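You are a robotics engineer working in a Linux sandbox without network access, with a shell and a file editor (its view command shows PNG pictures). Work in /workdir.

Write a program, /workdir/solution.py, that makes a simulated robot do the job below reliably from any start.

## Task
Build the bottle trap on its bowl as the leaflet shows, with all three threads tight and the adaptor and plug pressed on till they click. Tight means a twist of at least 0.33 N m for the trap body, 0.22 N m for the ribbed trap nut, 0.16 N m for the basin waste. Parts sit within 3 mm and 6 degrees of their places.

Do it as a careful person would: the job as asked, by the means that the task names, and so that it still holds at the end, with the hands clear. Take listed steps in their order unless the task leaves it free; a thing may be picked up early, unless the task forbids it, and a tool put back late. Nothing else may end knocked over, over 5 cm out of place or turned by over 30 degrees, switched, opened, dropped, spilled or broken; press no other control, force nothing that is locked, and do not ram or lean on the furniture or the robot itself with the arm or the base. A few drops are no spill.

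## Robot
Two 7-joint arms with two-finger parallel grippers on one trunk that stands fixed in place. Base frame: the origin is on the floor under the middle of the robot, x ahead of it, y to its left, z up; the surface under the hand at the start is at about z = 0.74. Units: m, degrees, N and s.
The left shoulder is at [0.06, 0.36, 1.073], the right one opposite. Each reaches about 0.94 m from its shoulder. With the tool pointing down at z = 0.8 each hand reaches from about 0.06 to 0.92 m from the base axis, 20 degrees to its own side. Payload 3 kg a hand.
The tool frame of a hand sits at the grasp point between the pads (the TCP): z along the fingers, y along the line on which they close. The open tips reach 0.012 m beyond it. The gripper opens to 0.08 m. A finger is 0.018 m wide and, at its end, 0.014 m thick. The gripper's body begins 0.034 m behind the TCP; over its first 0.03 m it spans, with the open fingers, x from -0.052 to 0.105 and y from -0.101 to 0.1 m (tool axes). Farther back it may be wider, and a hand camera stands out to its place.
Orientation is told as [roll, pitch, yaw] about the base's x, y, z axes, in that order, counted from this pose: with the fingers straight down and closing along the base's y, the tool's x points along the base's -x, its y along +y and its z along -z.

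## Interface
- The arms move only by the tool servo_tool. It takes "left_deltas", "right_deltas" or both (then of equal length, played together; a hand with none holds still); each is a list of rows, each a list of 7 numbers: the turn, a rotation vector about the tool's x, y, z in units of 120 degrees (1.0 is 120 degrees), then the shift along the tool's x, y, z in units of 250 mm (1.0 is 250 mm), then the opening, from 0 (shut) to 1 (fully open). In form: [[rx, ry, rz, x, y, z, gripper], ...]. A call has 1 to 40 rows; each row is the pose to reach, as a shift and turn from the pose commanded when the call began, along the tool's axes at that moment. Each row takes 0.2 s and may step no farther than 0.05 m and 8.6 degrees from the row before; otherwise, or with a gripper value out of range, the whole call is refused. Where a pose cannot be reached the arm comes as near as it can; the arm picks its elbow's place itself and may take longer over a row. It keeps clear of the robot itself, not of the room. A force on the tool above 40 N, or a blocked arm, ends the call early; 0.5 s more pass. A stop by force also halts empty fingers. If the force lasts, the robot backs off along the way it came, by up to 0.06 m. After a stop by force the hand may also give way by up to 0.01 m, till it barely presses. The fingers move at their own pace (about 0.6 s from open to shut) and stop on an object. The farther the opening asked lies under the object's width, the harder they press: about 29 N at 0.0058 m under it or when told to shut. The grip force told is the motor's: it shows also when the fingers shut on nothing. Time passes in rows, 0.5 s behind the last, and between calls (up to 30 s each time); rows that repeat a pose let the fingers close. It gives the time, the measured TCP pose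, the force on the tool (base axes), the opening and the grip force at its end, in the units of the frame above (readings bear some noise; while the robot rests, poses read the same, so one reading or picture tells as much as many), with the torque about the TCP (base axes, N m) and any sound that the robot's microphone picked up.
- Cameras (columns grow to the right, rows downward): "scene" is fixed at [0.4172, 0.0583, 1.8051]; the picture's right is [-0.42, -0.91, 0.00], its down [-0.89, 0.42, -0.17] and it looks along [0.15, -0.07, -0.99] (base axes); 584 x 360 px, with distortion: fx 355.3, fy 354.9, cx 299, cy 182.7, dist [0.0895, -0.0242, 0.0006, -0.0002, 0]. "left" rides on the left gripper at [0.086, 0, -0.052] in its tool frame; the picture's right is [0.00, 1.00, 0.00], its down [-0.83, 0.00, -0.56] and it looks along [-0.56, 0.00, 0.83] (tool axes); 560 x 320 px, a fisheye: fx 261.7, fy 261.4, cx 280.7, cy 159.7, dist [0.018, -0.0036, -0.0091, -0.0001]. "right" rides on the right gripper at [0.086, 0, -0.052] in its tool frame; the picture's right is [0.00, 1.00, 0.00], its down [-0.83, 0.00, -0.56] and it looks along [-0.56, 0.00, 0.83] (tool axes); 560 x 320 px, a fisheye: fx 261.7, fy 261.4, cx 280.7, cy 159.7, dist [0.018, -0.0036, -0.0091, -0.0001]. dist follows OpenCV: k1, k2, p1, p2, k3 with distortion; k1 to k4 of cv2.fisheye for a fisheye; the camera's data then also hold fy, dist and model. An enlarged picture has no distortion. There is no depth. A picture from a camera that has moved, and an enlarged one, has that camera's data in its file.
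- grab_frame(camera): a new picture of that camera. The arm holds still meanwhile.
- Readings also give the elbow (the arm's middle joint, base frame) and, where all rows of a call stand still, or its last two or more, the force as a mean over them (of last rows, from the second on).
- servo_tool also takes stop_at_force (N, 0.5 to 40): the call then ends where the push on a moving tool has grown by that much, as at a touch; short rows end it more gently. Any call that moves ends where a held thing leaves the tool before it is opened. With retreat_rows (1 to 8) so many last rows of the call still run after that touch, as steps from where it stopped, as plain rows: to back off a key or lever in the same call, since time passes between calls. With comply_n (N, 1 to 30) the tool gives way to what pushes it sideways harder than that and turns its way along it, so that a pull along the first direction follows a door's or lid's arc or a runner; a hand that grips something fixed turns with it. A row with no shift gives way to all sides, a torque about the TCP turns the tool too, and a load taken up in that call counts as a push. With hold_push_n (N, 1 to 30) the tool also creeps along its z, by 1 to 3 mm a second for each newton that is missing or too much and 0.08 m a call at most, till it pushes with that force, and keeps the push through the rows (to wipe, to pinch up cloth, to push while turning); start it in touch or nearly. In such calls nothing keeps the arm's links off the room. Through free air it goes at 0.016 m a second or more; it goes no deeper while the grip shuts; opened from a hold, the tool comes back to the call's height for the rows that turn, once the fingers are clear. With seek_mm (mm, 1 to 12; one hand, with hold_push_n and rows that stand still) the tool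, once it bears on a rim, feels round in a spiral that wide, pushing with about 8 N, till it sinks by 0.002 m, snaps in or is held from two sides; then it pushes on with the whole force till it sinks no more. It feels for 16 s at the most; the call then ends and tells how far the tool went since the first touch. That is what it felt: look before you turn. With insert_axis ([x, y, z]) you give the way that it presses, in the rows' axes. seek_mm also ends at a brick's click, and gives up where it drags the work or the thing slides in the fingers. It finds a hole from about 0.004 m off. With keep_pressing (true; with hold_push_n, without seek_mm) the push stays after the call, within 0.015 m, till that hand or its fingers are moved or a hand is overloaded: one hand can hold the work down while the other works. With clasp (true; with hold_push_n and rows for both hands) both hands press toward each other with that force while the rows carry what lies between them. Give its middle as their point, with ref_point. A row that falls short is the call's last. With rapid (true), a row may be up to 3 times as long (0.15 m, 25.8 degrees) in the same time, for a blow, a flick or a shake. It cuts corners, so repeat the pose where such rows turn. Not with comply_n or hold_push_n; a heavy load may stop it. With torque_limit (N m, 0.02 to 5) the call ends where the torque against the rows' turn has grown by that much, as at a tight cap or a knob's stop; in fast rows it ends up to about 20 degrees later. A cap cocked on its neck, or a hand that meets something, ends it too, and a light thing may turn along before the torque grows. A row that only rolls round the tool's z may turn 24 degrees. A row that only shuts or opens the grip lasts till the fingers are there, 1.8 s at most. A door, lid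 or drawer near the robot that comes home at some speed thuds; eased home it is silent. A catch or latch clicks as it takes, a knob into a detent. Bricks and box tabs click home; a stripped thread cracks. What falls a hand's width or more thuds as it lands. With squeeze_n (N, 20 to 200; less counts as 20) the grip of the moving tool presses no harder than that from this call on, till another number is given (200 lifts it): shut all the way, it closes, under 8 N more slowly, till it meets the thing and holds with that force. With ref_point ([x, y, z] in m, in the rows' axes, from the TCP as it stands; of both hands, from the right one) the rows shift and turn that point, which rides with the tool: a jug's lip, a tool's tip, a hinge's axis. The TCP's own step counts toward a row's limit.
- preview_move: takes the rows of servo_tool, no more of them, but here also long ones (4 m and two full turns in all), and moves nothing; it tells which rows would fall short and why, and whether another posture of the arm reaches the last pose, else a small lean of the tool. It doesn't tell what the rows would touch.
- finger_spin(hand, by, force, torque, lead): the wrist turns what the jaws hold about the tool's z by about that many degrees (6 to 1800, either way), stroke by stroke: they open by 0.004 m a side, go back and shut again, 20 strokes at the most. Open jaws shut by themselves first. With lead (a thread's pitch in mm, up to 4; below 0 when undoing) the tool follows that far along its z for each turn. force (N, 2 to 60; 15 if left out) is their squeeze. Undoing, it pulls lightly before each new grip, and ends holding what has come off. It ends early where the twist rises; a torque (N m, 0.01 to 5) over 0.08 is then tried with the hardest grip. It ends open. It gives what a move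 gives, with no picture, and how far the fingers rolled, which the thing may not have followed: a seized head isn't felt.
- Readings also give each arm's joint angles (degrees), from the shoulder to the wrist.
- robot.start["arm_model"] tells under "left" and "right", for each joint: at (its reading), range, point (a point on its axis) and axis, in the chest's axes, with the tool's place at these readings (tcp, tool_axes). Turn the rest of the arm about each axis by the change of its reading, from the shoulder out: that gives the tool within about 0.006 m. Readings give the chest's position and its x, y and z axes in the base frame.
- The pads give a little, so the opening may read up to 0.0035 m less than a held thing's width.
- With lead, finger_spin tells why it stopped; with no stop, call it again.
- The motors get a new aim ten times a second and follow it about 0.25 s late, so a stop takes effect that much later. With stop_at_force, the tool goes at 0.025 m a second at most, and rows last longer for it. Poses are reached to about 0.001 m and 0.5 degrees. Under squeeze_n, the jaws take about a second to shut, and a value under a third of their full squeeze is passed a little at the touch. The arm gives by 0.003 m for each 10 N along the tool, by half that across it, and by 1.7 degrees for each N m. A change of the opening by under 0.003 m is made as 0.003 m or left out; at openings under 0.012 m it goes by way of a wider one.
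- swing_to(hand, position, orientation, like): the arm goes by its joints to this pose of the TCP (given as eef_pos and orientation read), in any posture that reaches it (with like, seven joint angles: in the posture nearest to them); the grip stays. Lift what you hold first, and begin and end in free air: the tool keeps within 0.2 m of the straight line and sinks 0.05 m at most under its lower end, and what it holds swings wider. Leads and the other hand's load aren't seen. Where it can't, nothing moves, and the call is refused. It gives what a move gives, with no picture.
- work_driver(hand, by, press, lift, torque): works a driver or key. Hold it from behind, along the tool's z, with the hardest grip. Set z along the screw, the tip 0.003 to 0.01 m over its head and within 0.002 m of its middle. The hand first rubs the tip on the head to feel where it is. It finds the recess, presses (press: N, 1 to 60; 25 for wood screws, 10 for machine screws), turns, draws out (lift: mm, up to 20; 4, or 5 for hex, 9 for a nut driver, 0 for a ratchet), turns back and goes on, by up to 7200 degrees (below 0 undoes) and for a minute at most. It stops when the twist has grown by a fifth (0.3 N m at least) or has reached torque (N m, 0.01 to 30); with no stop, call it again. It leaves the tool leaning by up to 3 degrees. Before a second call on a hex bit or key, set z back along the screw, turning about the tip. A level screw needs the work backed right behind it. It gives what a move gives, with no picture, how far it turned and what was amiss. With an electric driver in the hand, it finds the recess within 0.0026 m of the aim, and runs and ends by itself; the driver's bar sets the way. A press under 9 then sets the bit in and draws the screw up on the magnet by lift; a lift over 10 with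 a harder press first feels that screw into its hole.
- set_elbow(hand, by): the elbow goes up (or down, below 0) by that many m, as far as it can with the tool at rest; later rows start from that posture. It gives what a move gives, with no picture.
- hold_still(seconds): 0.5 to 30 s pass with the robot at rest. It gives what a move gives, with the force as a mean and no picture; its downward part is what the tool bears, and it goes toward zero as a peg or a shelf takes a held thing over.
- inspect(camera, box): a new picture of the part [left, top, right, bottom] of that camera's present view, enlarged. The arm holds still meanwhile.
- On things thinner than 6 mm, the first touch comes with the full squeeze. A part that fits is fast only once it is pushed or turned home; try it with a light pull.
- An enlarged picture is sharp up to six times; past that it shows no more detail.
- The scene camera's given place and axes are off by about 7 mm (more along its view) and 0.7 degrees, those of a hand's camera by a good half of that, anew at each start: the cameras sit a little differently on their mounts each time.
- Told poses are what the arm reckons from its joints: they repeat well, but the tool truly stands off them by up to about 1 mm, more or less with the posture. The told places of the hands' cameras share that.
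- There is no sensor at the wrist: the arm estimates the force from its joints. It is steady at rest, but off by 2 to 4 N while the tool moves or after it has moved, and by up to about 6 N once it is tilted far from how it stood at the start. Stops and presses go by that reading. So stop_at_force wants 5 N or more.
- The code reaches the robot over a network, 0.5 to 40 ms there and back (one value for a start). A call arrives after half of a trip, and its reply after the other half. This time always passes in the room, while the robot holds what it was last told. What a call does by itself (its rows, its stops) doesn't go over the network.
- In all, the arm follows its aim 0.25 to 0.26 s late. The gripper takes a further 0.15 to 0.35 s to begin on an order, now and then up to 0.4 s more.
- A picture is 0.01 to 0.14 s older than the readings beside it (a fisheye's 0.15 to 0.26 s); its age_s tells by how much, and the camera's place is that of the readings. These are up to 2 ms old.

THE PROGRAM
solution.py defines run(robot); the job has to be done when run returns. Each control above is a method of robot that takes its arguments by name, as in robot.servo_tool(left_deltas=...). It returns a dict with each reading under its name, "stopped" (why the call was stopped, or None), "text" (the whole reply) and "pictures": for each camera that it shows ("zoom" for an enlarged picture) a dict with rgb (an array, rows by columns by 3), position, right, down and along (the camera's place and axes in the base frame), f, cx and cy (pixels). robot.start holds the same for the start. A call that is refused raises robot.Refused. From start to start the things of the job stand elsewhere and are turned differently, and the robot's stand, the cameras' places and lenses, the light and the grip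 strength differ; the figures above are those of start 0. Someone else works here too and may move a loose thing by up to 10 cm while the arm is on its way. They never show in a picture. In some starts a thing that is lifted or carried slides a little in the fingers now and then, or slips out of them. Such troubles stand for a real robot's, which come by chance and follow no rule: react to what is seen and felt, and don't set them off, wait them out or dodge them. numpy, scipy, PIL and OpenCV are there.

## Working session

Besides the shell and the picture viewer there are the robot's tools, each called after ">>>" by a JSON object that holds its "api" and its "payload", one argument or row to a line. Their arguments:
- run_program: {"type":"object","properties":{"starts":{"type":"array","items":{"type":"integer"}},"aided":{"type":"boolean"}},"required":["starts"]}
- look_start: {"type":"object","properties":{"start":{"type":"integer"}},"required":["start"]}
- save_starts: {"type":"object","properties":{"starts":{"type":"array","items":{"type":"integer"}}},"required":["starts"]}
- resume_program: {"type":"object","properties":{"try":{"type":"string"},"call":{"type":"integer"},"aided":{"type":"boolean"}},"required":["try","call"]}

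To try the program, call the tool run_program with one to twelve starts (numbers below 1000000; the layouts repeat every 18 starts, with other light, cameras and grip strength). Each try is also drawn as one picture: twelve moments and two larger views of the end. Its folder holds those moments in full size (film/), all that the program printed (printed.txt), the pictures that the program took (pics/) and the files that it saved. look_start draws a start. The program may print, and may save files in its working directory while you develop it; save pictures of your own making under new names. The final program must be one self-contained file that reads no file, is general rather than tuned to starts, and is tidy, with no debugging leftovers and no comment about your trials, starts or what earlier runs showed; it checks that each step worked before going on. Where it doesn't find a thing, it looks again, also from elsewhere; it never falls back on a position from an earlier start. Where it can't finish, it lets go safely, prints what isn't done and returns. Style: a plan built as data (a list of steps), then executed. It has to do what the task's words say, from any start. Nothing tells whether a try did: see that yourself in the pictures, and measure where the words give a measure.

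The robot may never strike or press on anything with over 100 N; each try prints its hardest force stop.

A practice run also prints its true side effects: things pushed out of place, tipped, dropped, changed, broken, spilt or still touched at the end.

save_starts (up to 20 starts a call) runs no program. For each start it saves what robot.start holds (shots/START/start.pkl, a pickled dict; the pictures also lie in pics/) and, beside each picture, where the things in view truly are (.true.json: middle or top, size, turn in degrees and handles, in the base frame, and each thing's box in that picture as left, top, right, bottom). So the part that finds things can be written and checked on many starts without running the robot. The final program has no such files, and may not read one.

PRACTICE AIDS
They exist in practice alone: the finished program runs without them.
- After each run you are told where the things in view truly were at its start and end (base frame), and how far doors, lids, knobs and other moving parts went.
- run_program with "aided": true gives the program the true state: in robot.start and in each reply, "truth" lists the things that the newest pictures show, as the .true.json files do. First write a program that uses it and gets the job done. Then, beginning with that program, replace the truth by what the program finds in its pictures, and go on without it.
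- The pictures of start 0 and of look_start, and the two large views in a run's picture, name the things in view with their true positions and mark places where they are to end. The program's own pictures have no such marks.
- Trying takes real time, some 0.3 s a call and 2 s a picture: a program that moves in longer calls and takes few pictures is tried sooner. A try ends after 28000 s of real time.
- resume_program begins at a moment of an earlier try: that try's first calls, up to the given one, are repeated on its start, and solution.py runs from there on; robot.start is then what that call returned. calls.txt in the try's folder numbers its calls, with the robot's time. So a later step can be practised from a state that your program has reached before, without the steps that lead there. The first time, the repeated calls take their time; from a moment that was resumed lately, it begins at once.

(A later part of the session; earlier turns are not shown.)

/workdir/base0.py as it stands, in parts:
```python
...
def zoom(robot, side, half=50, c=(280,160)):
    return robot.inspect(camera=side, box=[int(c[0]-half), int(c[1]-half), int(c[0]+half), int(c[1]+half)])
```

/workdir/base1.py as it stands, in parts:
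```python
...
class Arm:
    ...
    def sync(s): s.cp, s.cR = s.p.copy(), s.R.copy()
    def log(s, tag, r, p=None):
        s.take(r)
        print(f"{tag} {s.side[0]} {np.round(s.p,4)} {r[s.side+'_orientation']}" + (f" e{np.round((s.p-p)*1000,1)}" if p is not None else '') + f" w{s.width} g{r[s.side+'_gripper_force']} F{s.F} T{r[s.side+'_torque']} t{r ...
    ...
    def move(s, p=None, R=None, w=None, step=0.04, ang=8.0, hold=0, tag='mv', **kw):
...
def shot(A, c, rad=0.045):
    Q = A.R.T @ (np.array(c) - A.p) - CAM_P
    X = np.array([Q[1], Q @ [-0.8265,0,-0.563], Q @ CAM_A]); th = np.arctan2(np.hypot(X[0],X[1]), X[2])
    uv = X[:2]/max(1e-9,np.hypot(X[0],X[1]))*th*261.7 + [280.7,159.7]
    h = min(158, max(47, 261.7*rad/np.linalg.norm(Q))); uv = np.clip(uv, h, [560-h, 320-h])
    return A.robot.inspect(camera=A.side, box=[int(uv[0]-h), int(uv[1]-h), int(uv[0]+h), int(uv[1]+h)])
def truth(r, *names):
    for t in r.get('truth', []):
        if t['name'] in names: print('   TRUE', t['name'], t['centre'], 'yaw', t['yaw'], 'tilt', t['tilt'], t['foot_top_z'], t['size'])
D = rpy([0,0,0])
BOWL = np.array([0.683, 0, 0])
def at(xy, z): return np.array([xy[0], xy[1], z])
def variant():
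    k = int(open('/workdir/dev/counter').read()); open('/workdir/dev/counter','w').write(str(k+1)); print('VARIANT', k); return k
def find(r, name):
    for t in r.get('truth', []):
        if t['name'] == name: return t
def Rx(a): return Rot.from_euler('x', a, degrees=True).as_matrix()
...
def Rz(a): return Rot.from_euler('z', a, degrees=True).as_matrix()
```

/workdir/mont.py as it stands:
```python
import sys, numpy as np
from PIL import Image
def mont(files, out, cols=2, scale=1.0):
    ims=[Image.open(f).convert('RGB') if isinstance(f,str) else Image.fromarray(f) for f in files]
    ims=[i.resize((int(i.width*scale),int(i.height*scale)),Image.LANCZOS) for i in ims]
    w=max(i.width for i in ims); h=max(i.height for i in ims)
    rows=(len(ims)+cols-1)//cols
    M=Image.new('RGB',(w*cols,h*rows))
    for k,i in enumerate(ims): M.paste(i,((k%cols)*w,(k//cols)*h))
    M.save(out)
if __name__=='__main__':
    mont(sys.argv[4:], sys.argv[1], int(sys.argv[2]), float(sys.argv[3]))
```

>>> {"api": "run_program", "payload": {
  "starts": [0,18,36,54],
  "aided": true
}}

```text
start 0: the program ran to its end; ended at 22 s after 11 calls; force stops 0; side effects: none; picture: runs/014_start0/film.png
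truly, at the start (base frame, m): bowl seal middle [0.573, 0.25, 0.763], turned -90.0 degrees; dip tube middle [0.592, -0.042, 0.776], turned -77.0 degrees; inlet pipe middle [0.672, 0.113, 0.796], turned -77.0 degrees; cone seal middle [0.573, -0.15, 0.763], turned -90.0 degrees; slip ring middle [0.743, 0.15, 0.763], turned -90.0 degrees; trap body middle [0.637, -0.354, 0.778], turned -26.0 degrees; ribbed trap nut middle [0.769, -0.125, 0.762], turned -84.0 degrees; waste adaptor middle [0.654, -0.247, 0.77], turned 133.0 degrees; basin waste middle [0.753, 0.272, 0.776], turned -96.0 degrees; click plug middle [0.551, 0.383, 0.769], turned 106.0 degrees; trap bowl middle [0.683, 0.0, 0.778], turned -90.0 degrees; bottle trap board middle [0.648, 0.0, 0.759], turned -90.0 degrees
truly, at the end (base frame, m): bowl seal middle [0.573, 0.249, 0.763], turned -90.0 degrees; dip tube middle [0.592, -0.042, 0.776], turned -77.0 degrees; inlet pipe middle [0.672, 0.113, 0.796], turned -77.0 degrees; cone seal middle [0.573, -0.15, 0.763], turned -90.0 degrees; slip ring middle [0.743, 0.15, 0.763], turned -90.0 degrees; trap body middle [0.637, -0.354, 0.778], turned -26.0 degrees; ribbed trap nut middle [0.769, -0.125, 0.762], turned -84.0 degrees; waste adaptor middle [0.654, -0.247, 0.77], turned 133.0 degrees; basin waste middle [0.753, 0.272, 0.776], turned -95.0 degrees; click plug middle [0.551, 0.383, 0.769], turned 106.0 degrees; bottle trap board middle [0.648, 0.0, 0.759], turned -90.0 degrees; trap bowl middle [0.683, 0.0, 0.778], turned -90.0 degrees; mosaic border board middle [0.607, 0.0, 0.55], turned -90.0 degrees
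VARIANT 1
[ 0.         -0.25881905 -0.96592583] [ 0.          0.96592583 -0.25881905]
mv l [0.5734 0.278  0.8553] [-14.9, 0.1, -0.1] e[ 0.4 -0.4 -0. ] w0.0122 g0.1 F[ 0.4 -0.8 -0.5] T[0.11, 0.08, 0.07] t2.0 
mv l [0.5727 0.2784 0.7811] [-15.0, 0.1, -0.1] e[-0.3 -0.   0.8] w0.0122 g0.0 F[-0.4 -0.4  0.2] T[0.17, -0.11, -0.02] t2.9 
mv l [0.5745 0.2782 0.7754] [-14.1, 0.0, -0.2] e[ 1.5 -0.2  6.1] w0.0122 g0.0 F[ 0.3 -1.   1.3] T[0.41, -0.12, -0.13] t5.4 stopped in row 10 (left hand): TOUCH
touch vs plan [ 1.5 -0.2  0.1]
mv l [0.5739 0.2783 0.776 ] [-14.5, -0.1, -0.4] e[ 0.9 -0.1  2.1] w0.0122 g0.2 F[ 0.6 -0.7  3.2] T[0.46, -0.13, -0.11] t6.5 
grip l [0.5736 0.2798 0.7763] [-14.7, -0.2, 0.2] e[0.6 1.4 2.4] w0.0 g4.8 F[-0.6  2.5  6.4] T[0.25, -0.24, 0.02] t8.7 
   TRUE bowl seal [0.573, 0.25, 0.766] yaw -90.0 tilt 8 [0.761, 0.772] [0.055, 0.055, 0.004]
mv l [0.5732 0.2779 0.7892] [-14.8, -0.1, 0.1] e[ 0.2 -0.5  0.3] w0.0 g4.5 F[-0.1 -0.3 -1.2] T[0.03, -0.01, -0.08] t10.4 
   TRUE bowl seal [0.573, 0.249, 0.763] yaw -90.0 tilt 0 [0.761, 0.765] [0.055, 0.055, 0.004]
mv l [0.5726 0.2775 0.8089] [-14.8, -0.1, 0.1] e[-0.4 -0.9 -0. ] w0.0 g4.1 F[-0.7 -0.3 -0.7] T[0.24, -0.15, -0.13] t11.1 
   TRUE bowl seal [0.573, 0.249, 0.763] yaw -90.0 tilt 0 [0.761, 0.765] [0.055, 0.055, 0.004]
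   TRUE bowl seal [0.573, 0.249, 0.763] yaw -90.0 tilt 0 [0.761, 0.765] [0.055, 0.055, 0.004]

start 18: the program ran to its end; ended at 20 s after 11 calls; force stops 0; side effects: none; picture: runs/014_start18/film.png
truly, at the start (base frame, m): bowl seal middle [0.573, 0.25, 0.763], turned -90.0 degrees; dip tube middle [0.592, -0.042, 0.776], turned -77.0 degrees; inlet pipe middle [0.672, 0.113, 0.796], turned -77.0 degrees; cone seal middle [0.573, -0.15, 0.763], turned -90.0 degrees; slip ring middle [0.743, 0.15, 0.763], turned -90.0 degrees; trap body middle [0.637, -0.354, 0.778], turned -26.0 degrees; ribbed trap nut middle [0.769, -0.125, 0.762], turned -84.0 degrees; waste adaptor middle [0.654, -0.247, 0.77], turned 133.0 degrees; basin waste middle [0.753, 0.272, 0.776], turned -96.0 degrees; click plug middle [0.551, 0.383, 0.769], turned 106.0 degrees; trap bowl middle [0.683, 0.0, 0.778], turned -90.0 degrees; bottle trap board middle [0.648, 0.0, 0.759], turned -90.0 degrees
truly, at the end (base frame, m): bowl seal middle [0.573, 0.25, 0.763], turned -90.0 degrees; dip tube middle [0.592, -0.042, 0.776], turned -77.0 degrees; inlet pipe middle [0.672, 0.113, 0.796], turned -77.0 degrees; cone seal middle [0.573, -0.15, 0.763], turned -90.0 degrees; slip ring middle [0.743, 0.15, 0.763], turned -90.0 degrees; trap body middle [0.637, -0.354, 0.778], turned -26.0 degrees; ribbed trap nut middle [0.769, -0.125, 0.762], turned -84.0 degrees; waste adaptor middle [0.654, -0.247, 0.77], turned 133.0 degrees; basin waste middle [0.753, 0.272, 0.776], turned -95.0 degrees; click plug middle [0.547, 0.384, 0.769], turned 107.0 degrees; white and blue tile middle [0.495, 0.28, 0.557], turned 1.0 degrees; plain green tile middle [0.495,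 0.36, 0.557], turned -93.0 degrees; white and blue tile middle [0.495, 0.2, 0.557], turned 180.0 degrees; bottle trap board middle [0.648, 0.0, 0.759], turned -90.0 degrees; trap bowl middle [0.683, 0.0, 0.778], turned -90.0 degrees; mosaic border board middle [0.607, 0.0, 0.55], turned -90.0 degrees
VARIANT 3
[-0.42261826 -0.30997552 -0.85165074] [ 0.          0.93969262 -0.34202014]
mv l [0.5695 0.2814 0.8577] [-22.2, 23.3, -9.1] e[-0.4  0.2  0.4] w0.0124 g0.0 F[-0.2 -1.3 -0.7] T[0.29, -0.12, -0.11] t1.5 
mv l [0.5708 0.2809 0.7829] [-21.8, 23.5, -9.2] e[ 0.9 -0.3  0.6] w0.0124 g0.0 F[ 2.8  0.  -0.4] T[0.24, 0.21, -0.09] t2.5 
mv l [0.5708 0.2808 0.7812] [-21.2, 23.6, -9.1] e[ 0.9 -0.4  9.9] w0.0124 g0.0 F[ 1.5 -0.6 -1. ] T[0.17, 0.35, -0.13] t4.5 stopped in row 7 (left hand): TOUCH
touch vs plan [ 0.9 -0.4  3.9]
mv l [0.57   0.2817 0.78  ] [-21.9, 23.2, -8.9] e[ 0.1  0.5 -0.2] w0.0124 g0.1 F[ 0.9 -0.5 -1.9] T[0.14, 0.19, -0.08] t5.5 
grip l [0.5699 0.2816 0.78  ] [-21.8, 23.3, -8.9] e[-0.   0.4 -0.2] w0.0 g0.1 F[ 0.5 -0.5 -2. ] T[0.11, 0.18, -0.06] t7.1 
   TRUE bowl seal [0.573, 0.25, 0.763] yaw -90.0 tilt 0 [0.761, 0.765] [0.055, 0.055, 0.004]
mv l [0.5705 0.2816 0.7945] [-21.8, 23.2, -8.9] e[ 0.6  0.4 -0.7] w0.0 g0.2 F[ 0.  -0.7 -3.2] T[0.11, 0.1, -0.16] t8.8 
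   TRUE bowl seal [0.573, 0.25, 0.763] yaw -90.0 tilt 0 [0.761, 0.765] [0.055, 0.055, 0.004]
mv l [0.5699 0.2815 0.8141] [-21.8, 23.3, -8.9] e[-0.   0.3 -1.1] w0.0 g0.0 F[-0.3  0.5 -2.1] T[0.16, 0.06, 0.02] t9.5 
   TRUE bowl seal [0.573, 0.25, 0.763] yaw -90.0 tilt 0 [0.761, 0.765] [0.055, 0.055, 0.004]
   TRUE bowl seal [0.573, 0.25, 0.763] yaw -90.0 tilt 0 [0.761, 0.765] [0.055, 0.055, 0.004]

start 36: the program ran to its end; ended at 20 s after 11 calls; force stops 1, the hardest at 40 N; side effects: none; picture: runs/014_start36/film.png
truly, at the start (base frame, m): bowl seal middle [0.573, 0.25, 0.763], turned -90.0 degrees; dip tube middle [0.592, -0.042, 0.776], turned -77.0 degrees; inlet pipe middle [0.672, 0.113, 0.796], turned -77.0 degrees; cone seal middle [0.573, -0.15, 0.763], turned -90.0 degrees; slip ring middle [0.743, 0.15, 0.763], turned -90.0 degrees; trap body middle [0.637, -0.354, 0.778], turned -26.0 degrees; ribbed trap nut middle [0.769, -0.125, 0.762], turned -84.0 degrees; waste adaptor middle [0.654, -0.247, 0.77], turned 133.0 degrees; basin waste middle [0.753, 0.272, 0.776], turned -96.0 degrees; click plug middle [0.551, 0.383, 0.769], turned 106.0 degrees; trap bowl middle [0.683, 0.0, 0.778], turned -90.0 degrees; bottle trap board middle [0.648, 0.0, 0.759], turned -90.0 degrees; bottle trap leaflet middle [0.936, -0.086, 0.873], turned -93.0 degrees
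truly, at the end (base frame, m): bowl seal middle [0.573, 0.25, 0.763], turned -90.0 degrees; dip tube middle [0.592, -0.042, 0.776], turned -77.0 degrees; inlet pipe middle [0.672, 0.113, 0.796], turned -77.0 degrees; cone seal middle [0.573, -0.15, 0.763], turned -90.0 degrees; slip ring middle [0.743, 0.15, 0.763], turned -90.0 degrees; trap body middle [0.637, -0.354, 0.778], turned -26.0 degrees; ribbed trap nut middle [0.769, -0.125, 0.762], turned -84.0 degrees; waste adaptor middle [0.654, -0.247, 0.77], turned 133.0 degrees; basin waste middle [0.753, 0.272, 0.776], turned -95.0 degrees; click plug middle [0.551, 0.383, 0.769], turned 107.0 degrees; white and blue tile middle [0.495, 0.28, 0.557], turned 1.0 degrees; plain green tile middle [0.495, 0.36, 0.557], turned -93.0 degrees; white and blue tile middle [0.495, 0.2, 0.557], turned 180.0 degrees; bottle trap board middle [0.648, 0.0, 0.759], turned -90.0 degrees; trap bowl middle [0.683, 0.0, 0.778], turned -90.0 degrees; mosaic border board middle [0.607, 0.0, 0.55], turned -90.0 degrees
VARIANT 2
[ 0.         -0.42261826 -0.90630779] [ 0.          0.90630779 -0.42261826]
mv l [0.5734 0.2807 0.8546] [-24.9, -0.4, 0.0] e[0.4 0.1 0.5] w0.0126 g0.1 F[ 1.4 -1.   0.8] T[-0.03, 0.06, -0.19] t1.7 
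mv l [0.5747 0.2805 0.7932] [-24.7, -0.1, -0.1] e[ 1.7 -0.1 14.1] w0.0126 g0.1 F[-0.4  0.   3.1] T[0.12, -0.1, -0.32] t2.8 stops so far: 1, the hardest at 40 N | stopped in row 2 (left hand): the force on the tool passed its limit at 40 N (the readings are from after the stop); the commanded pose is now the measured one
mv l [0.5748 0.2815 0.7925] [-24.2, 0.0, -0.4] e[ 1.8  0.9 24.4] w0.0126 g0.1 F[2.2 0.7 1.3] T[-0.07, 0.13, -0.31] t4.2 stops so far: 1, the hardest at 40 N | stopped in row 4 (left hand): TOUCH
touch vs plan [ 1.8  0.9 18.4]
mv l [0.575  0.2818 0.7927] [-24.4, -0.2, -0.4] e[0.3 1.3 1.2] w0.0126 g0.1 F[3.  0.3 3. ] T[0.09, 0.24, -0.24] t5.3 stops so far: 1, the hardest at 40 N
grip l [0.5752 0.2817 0.7929] [-24.5, -0.1, -0.2] e[0.5 1.2 1.4] w0.0 g0.7 F[ 2.2 -1.   4.9] T[0.57, 0.09, -0.36] t7.0 stops so far: 1, the hardest at 40 N
   TRUE bowl seal [0.573, 0.25, 0.763] yaw -90.0 tilt 0 [0.761, 0.765] [0.055, 0.055, 0.004]
mv l [0.5743 0.2811 0.8062] [-25.3, -0.1, -0.1] e[-0.4  0.6 -0.3] w0.0 g0.5 F[ 1.3 -0.2 -0.9] T[-0.21, 0.16, -0.38] t8.7 stops so far: 1, the hardest at 40 N
   TRUE bowl seal [0.573, 0.25, 0.763] yaw -90.0 tilt 0 [0.761, 0.765] [0.055, 0.055, 0.004]
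mv l [0.5739 0.2813 0.8252] [-25.3, 0.0, 0.0] e[-0.8  0.8 -1.3] w0.0 g0.3 F[ 1.5 -1.8  0.5] T[0.03, 0.17, -0.19] t9.4 stops so far: 1, the hardest at 40 N
   TRUE bowl seal [0.573, 0.25, 0.763] yaw -90.0 tilt 0 [0.761, 0.765] [0.055, 0.055, 0.004]
   TRUE bowl seal [0.573, 0.25, 0.763] yaw -90.0 tilt 0 [0.761, 0.765] [0.055, 0.055, 0.004]

start 54: the program ran to its end; ended at 21 s after 11 calls; force stops 0; side effects: none; picture: runs/014_start54/film.png
truly, at the start (base frame, m): bowl seal middle [0.573, 0.25, 0.763], turned -90.0 degrees; dip tube middle [0.592, -0.042, 0.776], turned -77.0 degrees; inlet pipe middle [0.672, 0.113, 0.796], turned -77.0 degrees; cone seal middle [0.573, -0.15, 0.763], turned -90.0 degrees; slip ring middle [0.743, 0.15, 0.763], turned -90.0 degrees; trap body middle [0.637, -0.354, 0.778], turned -26.0 degrees; ribbed trap nut middle [0.769, -0.125, 0.762], turned -84.0 degrees; waste adaptor middle [0.654, -0.247, 0.77], turned 133.0 degrees; basin waste middle [0.753, 0.272, 0.776], turned -96.0 degrees; click plug middle [0.551, 0.383, 0.769], turned 106.0 degrees; trap bowl middle [0.683, 0.0, 0.778], turned -90.0 degrees; bottle trap board middle [0.648, 0.0, 0.759], turned -90.0 degrees; bottle trap leaflet middle [0.936, -0.086, 0.873], turned -93.0 degrees
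truly, at the end (base frame, m): bowl seal middle [0.574, 0.25, 0.763], turned -88.0 degrees; dip tube middle [0.592, -0.042, 0.776], turned -77.0 degrees; inlet pipe middle [0.672, 0.113, 0.796], turned -77.0 degrees; cone seal middle [0.573, -0.15, 0.763], turned -90.0 degrees; slip ring middle [0.743, 0.15, 0.763], turned -90.0 degrees; trap body middle [0.637, -0.354, 0.778], turned -26.0 degrees; ribbed trap nut middle [0.769, -0.125, 0.762], turned -84.0 degrees; waste adaptor middle [0.654, -0.247, 0.77], turned 133.0 degrees; basin waste middle [0.753, 0.272, 0.776], turned -96.0 degrees; click plug middle [0.551, 0.383, 0.769], turned 106.0 degrees; bottle trap board middle [0.648, 0.0, 0.759], turned -90.0 degrees; trap bowl middle [0.683, 0.0, 0.778], turned -90.0 degrees; bottle trap leaflet middle [0.936, -0.086, 0.873], turned -93.0 degrees
VARIANT 0
[ 0.  0. -1.] [0. 1. 0.]
mv l [0.5723 0.2741 0.8564] [0.0, 0.0, 0.1] e[-0.7 -0.7 -0.1] w0.0123 g0.0 F[ 0.8 -0.8  1. ] T[0.08, 0.0, 0.04] t1.9 
mv l [0.5732 0.2749 0.7814] [0.0, -0.1, 0.0] e[ 0.2  0.1 -0.1] w0.0123 g0.1 F[ 0.2 -1.1  1.8] T[0.15, 0.03, 0.03] t2.9 
mv l [0.5734 0.2749 0.7763] [0.0, -0.1, 0.1] e[0.4 0.1 5.8] w0.0123 g0.0 F[ 0.1 -1.4  1. ] T[0.16, 0.04, 0.13] t5.2 stopped in row 9 (left hand): TOUCH
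touch vs plan [ 0.4  0.1 -0.2]
mv l [0.5734 0.2748 0.7762] [-0.1, -0.1, 0.0] e[0.4 0.  2.9] w0.0122 g0.0 F[-2.2 -0.5  8.1] T[0.11, 0.13, 0.1] t6.3 
grip l [0.5737 0.274  0.7769] [-0.2, -0.4, -0.1] e[ 0.7 -0.8  3.6] w0.0 g33.4 F[-0.1 -0.6  9.7] T[0.11, 0.13, 0.07] t7.9 
   TRUE bowl seal [0.574, 0.25, 0.763] yaw -88.0 tilt 2 [0.761, 0.766] [0.055, 0.055, 0.004]
mv l [0.5731 0.2748 0.7881] [-0.2, -0.2, -0.1] e[ 0.1  0.  -0.2] w0.0 g34.0 F[ 1.1 -1.1  0.4] T[0.13, 0.01, -0.05] t9.7 
   TRUE bowl seal [0.574, 0.25, 0.763] yaw -88.0 tilt 0 [0.761, 0.765] [0.055, 0.055, 0.004]
mv l [0.5727 0.2748 0.808 ] [-0.2, 0.0, 0.0] e[-0.3  0.  -0.3] w0.0 g33.9 F[ 0.6 -1.2  0.1] T[0.19, 0.08, 0.04] t10.4 
   TRUE bowl seal [0.574, 0.25, 0.763] yaw -88.0 tilt 0 [0.761, 0.765] [0.055, 0.055, 0.004]
   TRUE bowl seal [0.574, 0.25, 0.763] yaw -88.0 tilt 0 [0.761, 0.765] [0.055, 0.055, 0.004]
```

```bash
cd /workdir; python3 - <<'EOF'
from mont import mont
import glob
from PIL import Image
import numpy as np
f=[]
for s in (0,54): f+=sorted(glob.glob(f'runs/014_start{s}/pics/*zoom.png'))[:2]
mont([np.array(Image.open(x).convert('RGB'))[140:470,120:540] for x in f],'view/a.png',2,1.5)
EOF
```

```text
(no output)
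```

View /workdir/view/a.png

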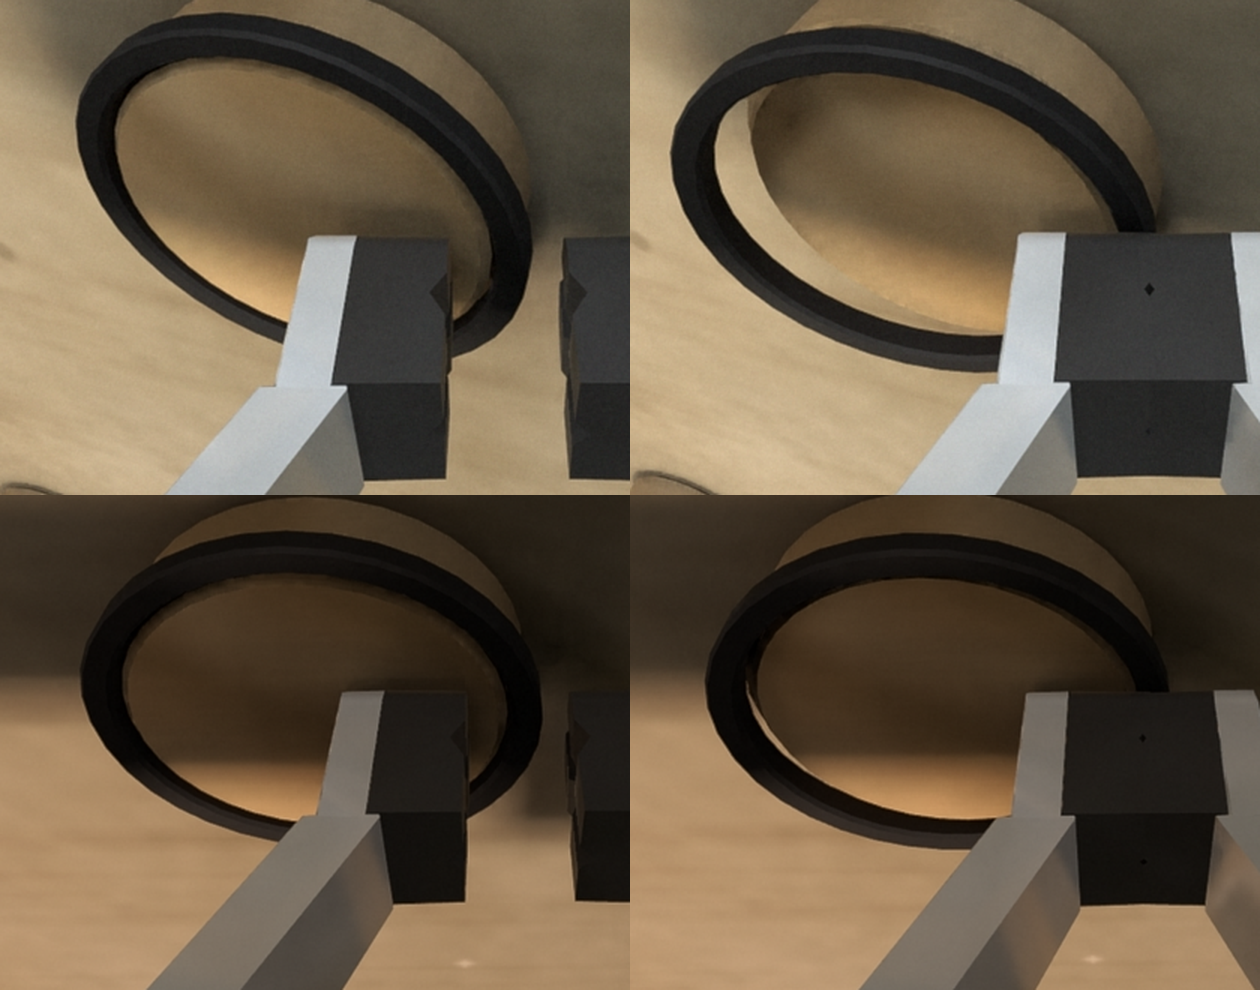

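```bash
cd /workdir; for d in 009_start0 010_start18 011_start36 012_start54; do echo == $d; grep -E "^(mv|grip|spin) l|TRUE bowl seal" runs/$d/printed.txt | sed -E 's/ \[[-0-9., ]*\] e\[[^]]*\]//; s/ T\[[^]]*\]//; s/ F\[[^]]*\]//; s/\[0.055, 0.055, 0.004\]//' | cut -c1-130 | head -16; done
```

```text
== 009_start0
mv l [0.5729 0.2498 0.8502] w0.0681 g0.0 t1.9 
mv l [0.5739 0.2496 0.7666] w0.0681 g0.0 t3.0 
grip l [0.5729 0.2497 0.7666] w0.0547 g5.6 t4.8 
mv l [0.5728 0.2498 0.7695] w0.0538 g3.2 t5.5 stopped in row 3 (left hand): the held thing left the tool; the commanded pose is no
mv l [0.5724 0.2497 0.7725] w0.0524 g25.8 t6.4 stopped in row 3 (left hand): the held thing left the tool; the commanded pose is n
mv l [0.5728 0.2494 0.7753] w0.0538 g0.1 t7.7 
mv l [0.5726 0.2495 0.778 ] w0.0531 g0.1 t9.0 
   TRUE bowl seal [0.573, 0.25, 0.763] yaw -90.0 tilt 0 [0.761, 0.765] 
mv l [0.5725 0.2494 0.7771] w0.0534 g0.1 t10.4 
mv l [0.5725 0.2495 0.7763] w0.0683 g0.0 t12.0 
mv l [0.5727 0.25   0.7894] w0.0683 g0.0 t12.7 
   TRUE bowl seal [0.573, 0.25, 0.763] yaw -90.0 tilt 0 [0.761, 0.765] 
mv l [0.5736 0.2499 0.7671] w0.0683 g0.0 t13.4 
grip l [0.5723 0.2499 0.7665] w0.0545 g11.4 t15.2 
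mv l [0.5726 0.2497 0.7693] w0.0522 g5.3 t16.0 stopped in row 3 (left hand): the held thing left the tool; the commanded pose is n
mv l [0.5726 0.2497 0.7722] w0.0619 g0.0 t16.8 stopped in row 2 (left hand): the held thing left the tool; the commanded pose is n
== 010_start18
mv l [0.573  0.2493 0.8705] w0.068 g0.0 t1.5 
mv l [0.5736 0.2497 0.77  ] w0.068 g0.0 t2.6 
grip l [0.5723 0.2498 0.7693] w0.0546 g16.7 t5.1 
mv l [0.573  0.2498 0.7737] w0.047 g17.6 t6.4 
mv l [0.5729 0.2498 0.7738] w0.047 g17.1 t7.7 
   TRUE bowl seal [0.575, 0.25, 0.766] yaw -98.0 tilt 0 [0.764, 0.768] 
mv l [0.5727 0.2497 0.7813] w0.0348 g0.1 t8.7 stopped in row 4 (left hand): the held thing left the tool; the commanded pose is no
mv l [0.5726 0.2496 0.7855] w0.0 g4.9 t10.0 
   TRUE bowl seal [0.576, 0.25, 0.763] yaw -92.0 tilt 11 [0.756, 0.77] 
mv l [0.5723 0.2497 0.7764] w0.0 g4.7 t11.4 stopped in row 4 (left hand): TOUCH
mv l [0.5733 0.2489 0.7762] w0.0358 g0.1 t12.8 stops so far: 1, the hardest at 40 N | stopped in row 1 (left hand): the force on t
mv l [0.5716 0.2512 0.8698] w0.068 g0.0 t13.9 stops so far: 1, the hardest at 40 N
   TRUE bowl seal [0.58, 0.229, 0.762] yaw -115.0 tilt 17 [0.749, 0.775] 
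mv l [0.7422 0.1511 0.8708] w0.052 g0.0 t15.9 stops so far: 1, the hardest at 40 N
mv l [0.7428 0.1516 0.7699] w0.052 g0.0 t17.2 stops so far: 1, the hardest at 40 N
grip l [0.7429 0.1504 0.77  ] w0.0388 g16.7 t19.5 stops so far: 1, the hardest at 40 N
== 011_start36
mv l [0.5728 0.2497 0.8703] w0.068 g0.0 t1.5 
mv l [0.5737 0.2502 0.7692] w0.068 g0.1 t2.6 
grip l [0.5726 0.2505 0.769 ] w0.0548 g4.0 t4.6 
mv l [0.5735 0.2503 0.7813] w0.0676 g0.0 t14.1 
mv l [0.5726 0.2501 0.8099] w0.0676 g0.0 t14.8 
mv l [0.574  0.2498 0.7687] w0.0676 g0.2 t15.7 
grip l [0.574  0.2497 0.7685] w0.0546 g14.8 t17.2 
mv l [0.5739 0.25   0.7803] w0.0676 g0.0 t25.7 
mv l [0.5732 0.2505 0.8094] w0.0676 g0.0 t26.4 
mv l [0.573  0.2497 0.7691] w0.0676 g0.1 t27.3 
grip l [0.5729 0.2496 0.7689] w0.0544 g30.1 t28.8 
mv l [0.5733 0.2504 0.7818] w0.0685 g0.2 t37.3 
mv l [0.5732 0.2503 0.8095] w0.0685 g0.1 t38.0 
== 012_start54
mv l [0.5726 0.2493 0.8698] w0.068 g0.0 t1.9 
mv l [0.5731 0.2497 0.7649] w0.068 g0.1 t3.1 
grip l [0.573  0.2497 0.7649] w0.0547 g7.7 t4.5 
mv l [0.5726 0.2498 0.787 ] w0.068 g0.1 t17.1 
mv l [0.5725 0.2501 0.8098] w0.068 g0.1 t17.9 
mv l [0.5728 0.2498 0.7652] w0.068 g0.0 t18.9 
grip l [0.5728 0.2506 0.7653] w0.0545 g16.6 t20.4 
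mv l [0.5725 0.2502 0.7872] w0.0683 g0.0 t33.1 
mv l [0.573  0.2505 0.8099] w0.0683 g0.1 t33.8 
```

```bash
cd /workdir; cat runs/012_start54/printed.txt | sed -E 's/ \[[-0-9., ]*\] e\[[^]]*\]//; s/ T\[[^]]*\]//; s/ F\[[^]]*\]//; s/\[0.055, 0.055, 0.004\]//' | cut -c1-220 | head -50; head -c 1800 runs/012_start54/calls.txt; ls runs/012_start54
```

```text
mv l [0.5726 0.2493 0.8698] w0.068 g0.0 t1.9 
mv l [0.5731 0.2497 0.7649] w0.068 g0.1 t3.1 
grip l [0.573  0.2497 0.7649] w0.0547 g7.7 t4.5 
   0.7869 0.0532 0.3 ([0.573, 0.25, 0.776], 2, -89.0) LOST
   0.787 0.0531 0.0 ([0.573, 0.25, 0.763], 0, -90.0) 
   0.787 0.0531 0.1 ([0.573, 0.25, 0.763], 0, -90.0) 
   0.787 0.0531 0.0 ([0.573, 0.25, 0.763], 0, -90.0) 
mv l [0.5726 0.2498 0.787 ] w0.068 g0.1 t17.1 
mv l [0.5725 0.2501 0.8098] w0.068 g0.1 t17.9 
mv l [0.5728 0.2498 0.7652] w0.068 g0.0 t18.9 
grip l [0.5728 0.2506 0.7653] w0.0545 g16.6 t20.4 
   0.7871 0.0421 0.1 ([0.566, 0.25, 0.766], 2, -73.0) LOST
   0.7872 0.0524 0.0 ([0.566, 0.251, 0.762], 18, -74.0) 
   0.7872 0.0524 0.0 ([0.566, 0.251, 0.762], 18, -74.0) 
   0.7872 0.0524 0.0 ([0.566, 0.251, 0.762], 18, -74.0) 
mv l [0.5725 0.2502 0.7872] w0.0683 g0.0 t33.1 
mv l [0.573  0.2505 0.8099] w0.0683 g0.1 t33.8 
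mv r [ 0.5731 -0.1496  0.8714] w0.0519 g0.0 t35.4 
mv r [ 0.5739 -0.1498  0.7661] w0.0519 g0.1 t36.6 
grip r [ 0.5733 -0.1498  0.7657] w0.0388 g8.4 t38.1 
   0.7876 0.0371 0.8 ([0.574, -0.15, 0.78], 2, -90.0) 
   0.7876 0.037 0.1 ([0.573, -0.149, 0.764], 3, -90.0) 
   0.7876 0.037 0.0 ([0.573, -0.149, 0.763], 0, -90.0) 
   0.7876 0.037 0.0 ([0.573, -0.149, 0.763], 0, -90.0) 
mv r [ 0.5732 -0.1497  0.7876] w0.0519 g0.0 t50.8 
mv r [ 0.5726 -0.1498  0.8098] w0.0519 g0.1 t51.6 
mv r [ 0.5735 -0.149   0.7656] w0.0519 g0.0 t52.5 
grip r [ 0.5733 -0.149   0.7654] w0.0385 g16.9 t54.1 
   0.7871 0.0349 0.2 ([0.573, -0.15, 0.774], 3, -90.0) LOST
   0.7874 0.0347 0.0 ([0.573, -0.15, 0.763], 0, -90.0) 
   0.7874 0.0347 0.0 ([0.573, -0.15, 0.763], 0, -90.0) 
   0.7874 0.0347 0.0 ([0.573, -0.15, 0.763], 0, -90.0) 
mv r [ 0.5724 -0.1503  0.7874] w0.0517 g0.2 t66.8 
mv r [ 0.5722 -0.1495  0.8099] w0.0517 g0.3 t67.5 
mv r [ 0.5735 -0.1498  0.7659] w0.0517 g0.2 t68.5 
grip r [ 0.573  -0.1499  0.7657] w0.0382 g25.9 t70.2 
   0.7874 0.0323 0.0 ([0.572, -0.151, 0.765], 5, -90.0) LOST
   0.7873 0.0323 0.0 ([0.571, -0.151, 0.764], 5, -90.0) 
   0.7873 0.0323 0.0 ([0.571, -0.151, 0.764], 5, -90.0) 
   0.7873 0.0323 0.0 ([0.571, -0.151, 0.764], 5, -90.0) 
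mv r [ 0.5727 -0.1494  0.7873] w0.0524 g0.1 t83.1 
mv r [ 0.573  -0.1499  0.8095] w0.0524 g0.0 t83.8 
mv r [ 0.571  -0.1504  0.766 ] w0.0524 g0.1 t84.8 
grip r [ 0.571  -0.1504  0.7659] w0.0379 g43.2 t86.8 
   0.7785 0.0354 31.6 ([0.569, -0.15, 0.774], 3, -89.0) 
   0.7877 0.0295 0.0 ([0.568, -0.151, 0.763], 0, -89.0) 
   0.7875 0.0295 0.1 ([0.568, -0.151, 0.763], 0, -89.0) 
   0.7875 0.0295 0.2 ([0.568, -0.151, 0.763], 0, -89.0) 
mv r [ 0.5708 -0.1511  0.7875] w0.0517 g0.1 t99.4 
mv r [ 0.573  -0.1504  0.8096] w0.0517 g0.0 t100.2 
1 1.9 s servo_tool
2 2.0 s inspect
3 3.1 s servo_tool
4 4.5 s servo_tool
5 5.2 s servo_tool
6 6.7 s hold_still
7 10.2 s hold_still
8 15.8 s hold_still
9 15.8 s inspect
10 17.1 s servo_tool
11 17.9 s servo_tool
12 17.9 s inspect
13 18.9 s servo_tool
14 20.4 s servo_tool
15 21.1 s servo_tool
16 22.7 s hold_still
17 26.2 s hold_still
18 31.7 s hold_still
19 31.7 s inspect
20 33.1 s servo_tool
21 33.8 s servo_tool
22 33.9 s inspect
23 35.4 s servo_tool
24 35.4 s inspect
25 36.6 s servo_tool
26 38.1 s servo_tool
27 38.9 s servo_tool
28 40.4 s hold_still
29 43.9 s hold_still
30 49.5 s hold_still
31 49.5 s inspect
32 50.8 s servo_tool
33 51.6 s servo_tool
34 51.6 s inspect
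35 52.5 s servo_tool
36 54.1 s servo_tool
37 54.8 s servo_tool
38 56.4 s hold_still
39 59.9 s hold_still
40 65.4 s hold_still
41 65.4 s inspect
42 66.8 s servo_tool
43 67.5 s servo_tool
44 67.5 s inspect
45 68.5 s servo_tool
46 70.2 s servo_tool
47 71.1 s servo_tool
48 72.7 s hold_still
49 76.2 s hold_still
50 81.7 s hold_still
51 81.7 s inspect
52 83.1 s servo_tool
53 83.8 s servo_tool
54 83.8 s inspect
55 84.8 s servo_tool
56 86.8 s servo_tool
57 87.7 s servo_tool
58 89.2 s hold_still
59 92.7 s hold_still
60 98.2 s hold_still
61 98.3 s inspect
62 99.4 s servo_tool
63 100.2 s servo_tool
calls.txt
film
film.png
pics
printed.txt
solution.py
```

```bash
cd /workdir; cat >> base1.py <<'EOF'
def path(A, poses, tag='path', **kw):
    rows = []
    for p, R, w in poses:
        d = A.cR.T @ (np.array(p) - A.cp); v = Rot.from_matrix(A.cR.T @ R).as_rotvec(degrees=True)
        rows.append([float(x) for x in (*(v/120), *(d/.25), w/.08)])
    r = A.robot.servo_tool(**{A.side+'_deltas': rows}, **kw); A.log(tag, r, poses[-1][0]); A.grip = poses[-1][2]/.08
    if r['stopped']: A.sync()
    else: A.cp, A.cR = np.array(poses[-1][0]), poses[-1][1]
    return r
EOF
sed -i "s|print(f\"{tag} {s.side\[0\]} .*|print(f\"{tag} {s.side[0]} {np.round(s.p,4)} w{s.width} g{r[s.side+'_gripper_force']} F{s.F} {extra(r)[-130:]}\" if not VERB else f\"{tag} {s.side[0]} {np.round(s.p,4)} {r[s.side+'_orientation']} w{s.width} g{r[s.side+'_gripper_force']} F{s.F} T{r[s.side+'_torque']} t{r['clock']} {extra(r)}\")|; s|^R0 = |VERB = False\nR0 = |; s|t\['foot_top_z'\], t\['size'\])|t['foot_top_z'])|" base1.py
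echo 0 > dev/counter
cat base1.py - > solution.py <<'EOF'
def run(robot):
    L = Arm(robot, 'left'); A = L; n = 'bowl seal'
    roll, up, shift = [(6,0,.004),(0,.006,.005)][variant()%2]
    s = np.array([0.573,0.25])
    A.move(at(s,.85), D, w=.066)
    A.move(at(s,.770), D)
    A.move(w=.053, hold=2, tag='grip')
    piv = at(s-[0,.0257], .761); R = Rx(roll) @ D; p = piv + Rx(roll) @ (A.cp - piv) + [0,0,up]
    truth(path(A, [(p,R,.053),(p-[0,shift,0],R,.053)]), n)
    truth(A.move(w=.066, hold=2), n)
    A.move(A.cp+[0,0,.025], D)
    r = shot(A, at(s,.763)); truth(r, n); t = find(r, n)
    g = np.array(t['centre'][:2]) + [0,.0243]
    A.move(at(g,.795), D, w=.014)
    A.move(at(g,.778), D, step=.005)
    A.move(w=0, hold=2, tag='grip', squeeze_n=20)
    truth(shot(A, at(s,.763)), n)
    truth(A.move(A.cp+[0,0,.03], step=.005), n)
    truth(robot.hold_still(seconds=10), n)
    shot(A, at(s,A.p[2]-.012))
EOF
```

```text
(no output)
```

>>> {"api": "run_program", "payload": {
  "starts": [0,18],
  "aided": true
}}

```text
start 0: the program ran to its end; ended at 25 s after 14 calls; force stops 0; side effects: bt seal is still touched; picture: runs/015_start0/film.png
truly, at the start (base frame, m): bowl seal middle [0.573, 0.25, 0.763], turned -90.0 degrees; dip tube middle [0.592, -0.042, 0.776], turned -77.0 degrees; inlet pipe middle [0.672, 0.113, 0.796], turned -77.0 degrees; cone seal middle [0.573, -0.15, 0.763], turned -90.0 degrees; slip ring middle [0.743, 0.15, 0.763], turned -90.0 degrees; trap body middle [0.637, -0.354, 0.778], turned -26.0 degrees; ribbed trap nut middle [0.769, -0.125, 0.762], turned -84.0 degrees; waste adaptor middle [0.654, -0.247, 0.77], turned 133.0 degrees; basin waste middle [0.753, 0.272, 0.776], turned -96.0 degrees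; click plug middle [0.551, 0.383, 0.769], turned 106.0 degrees; trap bowl middle [0.683, 0.0, 0.778], turned -90.0 degrees; bottle trap board middle [0.648, 0.0, 0.759], turned -90.0 degrees
truly, at the end (base frame, m): bowl seal middle [0.573, 0.248, 0.795], turned -91.0 degrees; dip tube middle [0.592, -0.042, 0.776], turned -77.0 degrees; inlet pipe middle [0.672, 0.113, 0.796], turned -77.0 degrees; cone seal middle [0.573, -0.15, 0.763], turned -90.0 degrees; slip ring middle [0.743, 0.15, 0.763], turned -90.0 degrees; trap body middle [0.637, -0.354, 0.778], turned -26.0 degrees; ribbed trap nut middle [0.769, -0.125, 0.762], turned -84.0 degrees; waste adaptor middle [0.654, -0.247, 0.77], turned 133.0 degrees; basin waste middle [0.753, 0.272, 0.776], turned -95.0 degrees; click plug middle [0.551, 0.383, 0.769], turned 106.0 degrees; bottle trap board middle [0.648, 0.0, 0.759], turned -90.0 degrees; trap bowl middle [0.683, 0.0, 0.778], turned -90.0 degrees; mosaic border board middle [0.607, 0.0, 0.55], turned -90.0 degrees
VARIANT 1
mv l [0.5734 0.2502 0.8495] w0.066 g0.0 F[0.6 0.2 0.5] 
mv l [0.5732 0.2496 0.7701] w0.066 g0.0 F[-0.3  0.5 -0.6] 
grip l [0.573  0.2497 0.7702] w0.0547 g8.8 F[-0.8  0.6 -0.3] 
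path l [0.5734 0.2478 0.7763] w0.0543 g7.4 F[-0.8  0.3 -1.1] stopped in row 2 (left hand): the held thing left the tool; the commanded pose is now the measured one
   TRUE bowl seal [0.573, 0.248, 0.765] yaw -90.0 tilt 3 [0.761, 0.768]
mv l [0.5733 0.2478 0.7763] w0.0662 g0.0 F[-0.9  0.5 -1. ] 
   TRUE bowl seal [0.573, 0.248, 0.763] yaw -90.0 tilt 5 [0.759, 0.768]
mv l [0.5732 0.2477 0.8015] w0.0662 g0.1 F[ 0.2  0.3 -0.5] 
   TRUE bowl seal [0.573, 0.248, 0.763] yaw -90.0 tilt 5 [0.759, 0.768]
mv l [0.5726 0.2721 0.7948] w0.0143 g0.1 F[-0.9 -0.2  0.5] 
mv l [0.5732 0.2724 0.7775] w0.0143 g0.1 F[-1.1 -0.9  0.1] 
grip l [0.5731 0.2725 0.7777] w0.0039 g18.0 F[-1.6 -0.1  0.4] 
   TRUE bowl seal [0.573, 0.248, 0.765] yaw -91.0 tilt 2 [0.762, 0.768]
mv l [0.5725 0.2731 0.8074] w0.0039 g17.9 F[ 0.1 -0.1 -0.6] 
   TRUE bowl seal [0.572, 0.248, 0.795] yaw -91.0 tilt 2 [0.792, 0.797]
   TRUE bowl seal [0.573, 0.248, 0.795] yaw -91.0 tilt 2 [0.792, 0.797]

start 18: the program ran to its end; ended at 24 s after 14 calls; force stops 0; side effects: bt seal is still touched; picture: runs/015_start18/film.png
truly, at the start (base frame, m): bowl seal middle [0.573, 0.25, 0.763], turned -90.0 degrees; dip tube middle [0.592, -0.042, 0.776], turned -77.0 degrees; inlet pipe middle [0.672, 0.113, 0.796], turned -77.0 degrees; cone seal middle [0.573, -0.15, 0.763], turned -90.0 degrees; slip ring middle [0.743, 0.15, 0.763], turned -90.0 degrees; trap body middle [0.637, -0.354, 0.778], turned -26.0 degrees; ribbed trap nut middle [0.769, -0.125, 0.762], turned -84.0 degrees; waste adaptor middle [0.654, -0.247, 0.77], turned 133.0 degrees; basin waste middle [0.753, 0.272, 0.776], turned -96.0 degrees; click plug middle [0.551, 0.383, 0.769], turned 106.0 degrees; trap bowl middle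 [0.683, 0.0, 0.778], turned -90.0 degrees; bottle trap board middle [0.648, 0.0, 0.759], turned -90.0 degrees
truly, at the end (base frame, m): bowl seal middle [0.572, 0.244, 0.798], turned -90.0 degrees; dip tube middle [0.592, -0.042, 0.776], turned -77.0 degrees; inlet pipe middle [0.672, 0.113, 0.796], turned -77.0 degrees; cone seal middle [0.573, -0.15, 0.763], turned -90.0 degrees; slip ring middle [0.743, 0.15, 0.763], turned -90.0 degrees; trap body middle [0.637, -0.354, 0.778], turned -26.0 degrees; ribbed trap nut middle [0.769, -0.125, 0.762], turned -84.0 degrees; waste adaptor middle [0.654, -0.247, 0.77], turned 133.0 degrees; basin waste middle [0.753, 0.272, 0.776], turned -96.0 degrees; click plug middle [0.551, 0.383, 0.769], turned 106.0 degrees; white and blue tile middle [0.495, 0.28, 0.557], turned 1.0 degrees; white and blue tile middle [0.495, 0.2, 0.557], turned 180.0 degrees; plain green tile middle [0.495, 0.36, 0.557], turned -93.0 degrees; bottle trap board middle [0.648, 0.0, 0.759], turned -90.0 degrees; trap bowl middle [0.683, 0.0, 0.778], turned -90.0 degrees; mosaic border board middle [0.607, 0.0, 0.55], turned -90.0 degrees
VARIANT 0
mv l [0.5727 0.2499 0.8503] w0.066 g0.0 F[-0.7 -1.  -0.6] 
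mv l [0.5732 0.2492 0.7704] w0.066 g0.0 F[ 0.5 -0.7 -1.7] 
grip l [0.5733 0.2501 0.7701] w0.0548 g5.6 F[ 0.2 -0.6 -2.3] 
path l [0.5732 0.2449 0.773 ] w0.0544 g4.7 F[ 0.5  0.2 -1.6] 
   TRUE bowl seal [0.573, 0.246, 0.766] yaw -90.0 tilt 6 [0.761, 0.77]
mv l [0.5732 0.2448 0.773 ] w0.0664 g0.0 F[ 0.3  0.8 -1.3] 
   TRUE bowl seal [0.572, 0.245, 0.763] yaw -90.0 tilt 16 [0.753, 0.773]
mv l [0.5728 0.2445 0.7975] w0.0664 g0.0 F[-0.3  0.9 -2.2] 
   TRUE bowl seal [0.572, 0.245, 0.763] yaw -90.0 tilt 16 [0.753, 0.773]
mv l [0.572  0.2694 0.7957] w0.014 g0.0 F[-0.8 -1.3 -1.3] 
mv l [0.5724 0.2695 0.7788] w0.014 g0.1 F[-0.2  0.  -0.3] 
grip l [0.5724 0.2695 0.7787] w0.0038 g21.3 F[-0.5  0.2 -0.3] 
   TRUE bowl seal [0.572, 0.244, 0.768] yaw -90.0 tilt 3 [0.764, 0.772]
mv l [0.5716 0.2693 0.8081] w0.0038 g21.6 F[ 0.1 -0.3 -2. ] 
   TRUE bowl seal [0.572, 0.244, 0.798] yaw -90.0 tilt 3 [0.794, 0.801]
   TRUE bowl seal [0.572, 0.244, 0.798] yaw -90.0 tilt 3 [0.794, 0.801]
```

```bash
cd /workdir
cat base1.py - > solution.py <<'EOF'
def run(robot):
    L = Arm(robot, 'left'); A = L; n = 'bowl seal'; B = Arm(robot, 'right')
    s = np.array([0.573,0.25])
    A.move(at(s,.85), D, w=.066)
    A.move(at(s,.770), D)
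    A.move(w=.053, hold=2, tag='grip')
    piv = at(s-[0,.0257], .761); R = Rx(6) @ D; p = piv + Rx(6) @ (A.cp - piv)
    path(A, [(p,R,.053),(p-[0,.003,0],R,.053)])
    truth(A.move(w=.066, hold=2), n)
    r = A.move(A.cp+[0,0,.025], D); t = find(r, n)
    g = np.array(t['centre'][:2]) + [0,.0243]
    A.move(at(g,.795), D, w=.014)
    A.move(at(g,.778), D, step=.005)
    A.move(w=0, hold=2, tag='grip', squeeze_n=20)
    truth(A.move(A.cp+[0,0,.1]), n)
    B.move([.5,-.3,1.0], D)
    g = BOWL[:2]+[0,.0248]
    A.move(at(g,.88), D)
    A.move(at(g,.825), D)
    truth(shot(A, at(BOWL,.805)), n)
    truth(A.move(at(g,.808), D, step=.002, stop_at_force=5), n)
    truth(shot(A, at(BOWL,.805)), n)
    truth(A.move(w=.012, hold=3), n)
    truth(shot(A, at(BOWL,.805)), n)
    A.move(A.cp+[0,0,.03])
    truth(shot(A, at(BOWL,.8)), n)
    A.move([.55,.3,.95], D)
    a = np.array([np.cos(np.radians(-116)), np.sin(np.radians(-116)), 0]); Z = np.array([0,0,1.])
    z = (-a-Z)/2**.5; x = (-a+Z)/2**.5; R = np.c_[x, np.cross(z,x), z]
    p = np.array([.6412,-.3144,.7803]) + a*.0735
    for yaw in (-116, 244):
        rows = []
        for pp, RR in [(B.cp, Rz(yaw/2)@D), (p+[0,0,.12], Rz(yaw)@D), (p+[0,0,.1], R), (p, R)]:
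            d = B.cR.T @ (pp - B.cp); v = Rot.from_matrix(B.cR.T @ RR).as_rotvec(degrees=True)
            rows.append([float(x) for x in (*(v/120), *(d/.25), 1)])
        t0 = time.time(); r = robot.preview_move(right_deltas=rows); print(time.time()-t0, {k:v for k,v in r.items() if k not in ('truth',)})
    print(robot.start['arm_model']['right'])
EOF
```

```text
(no output)
```

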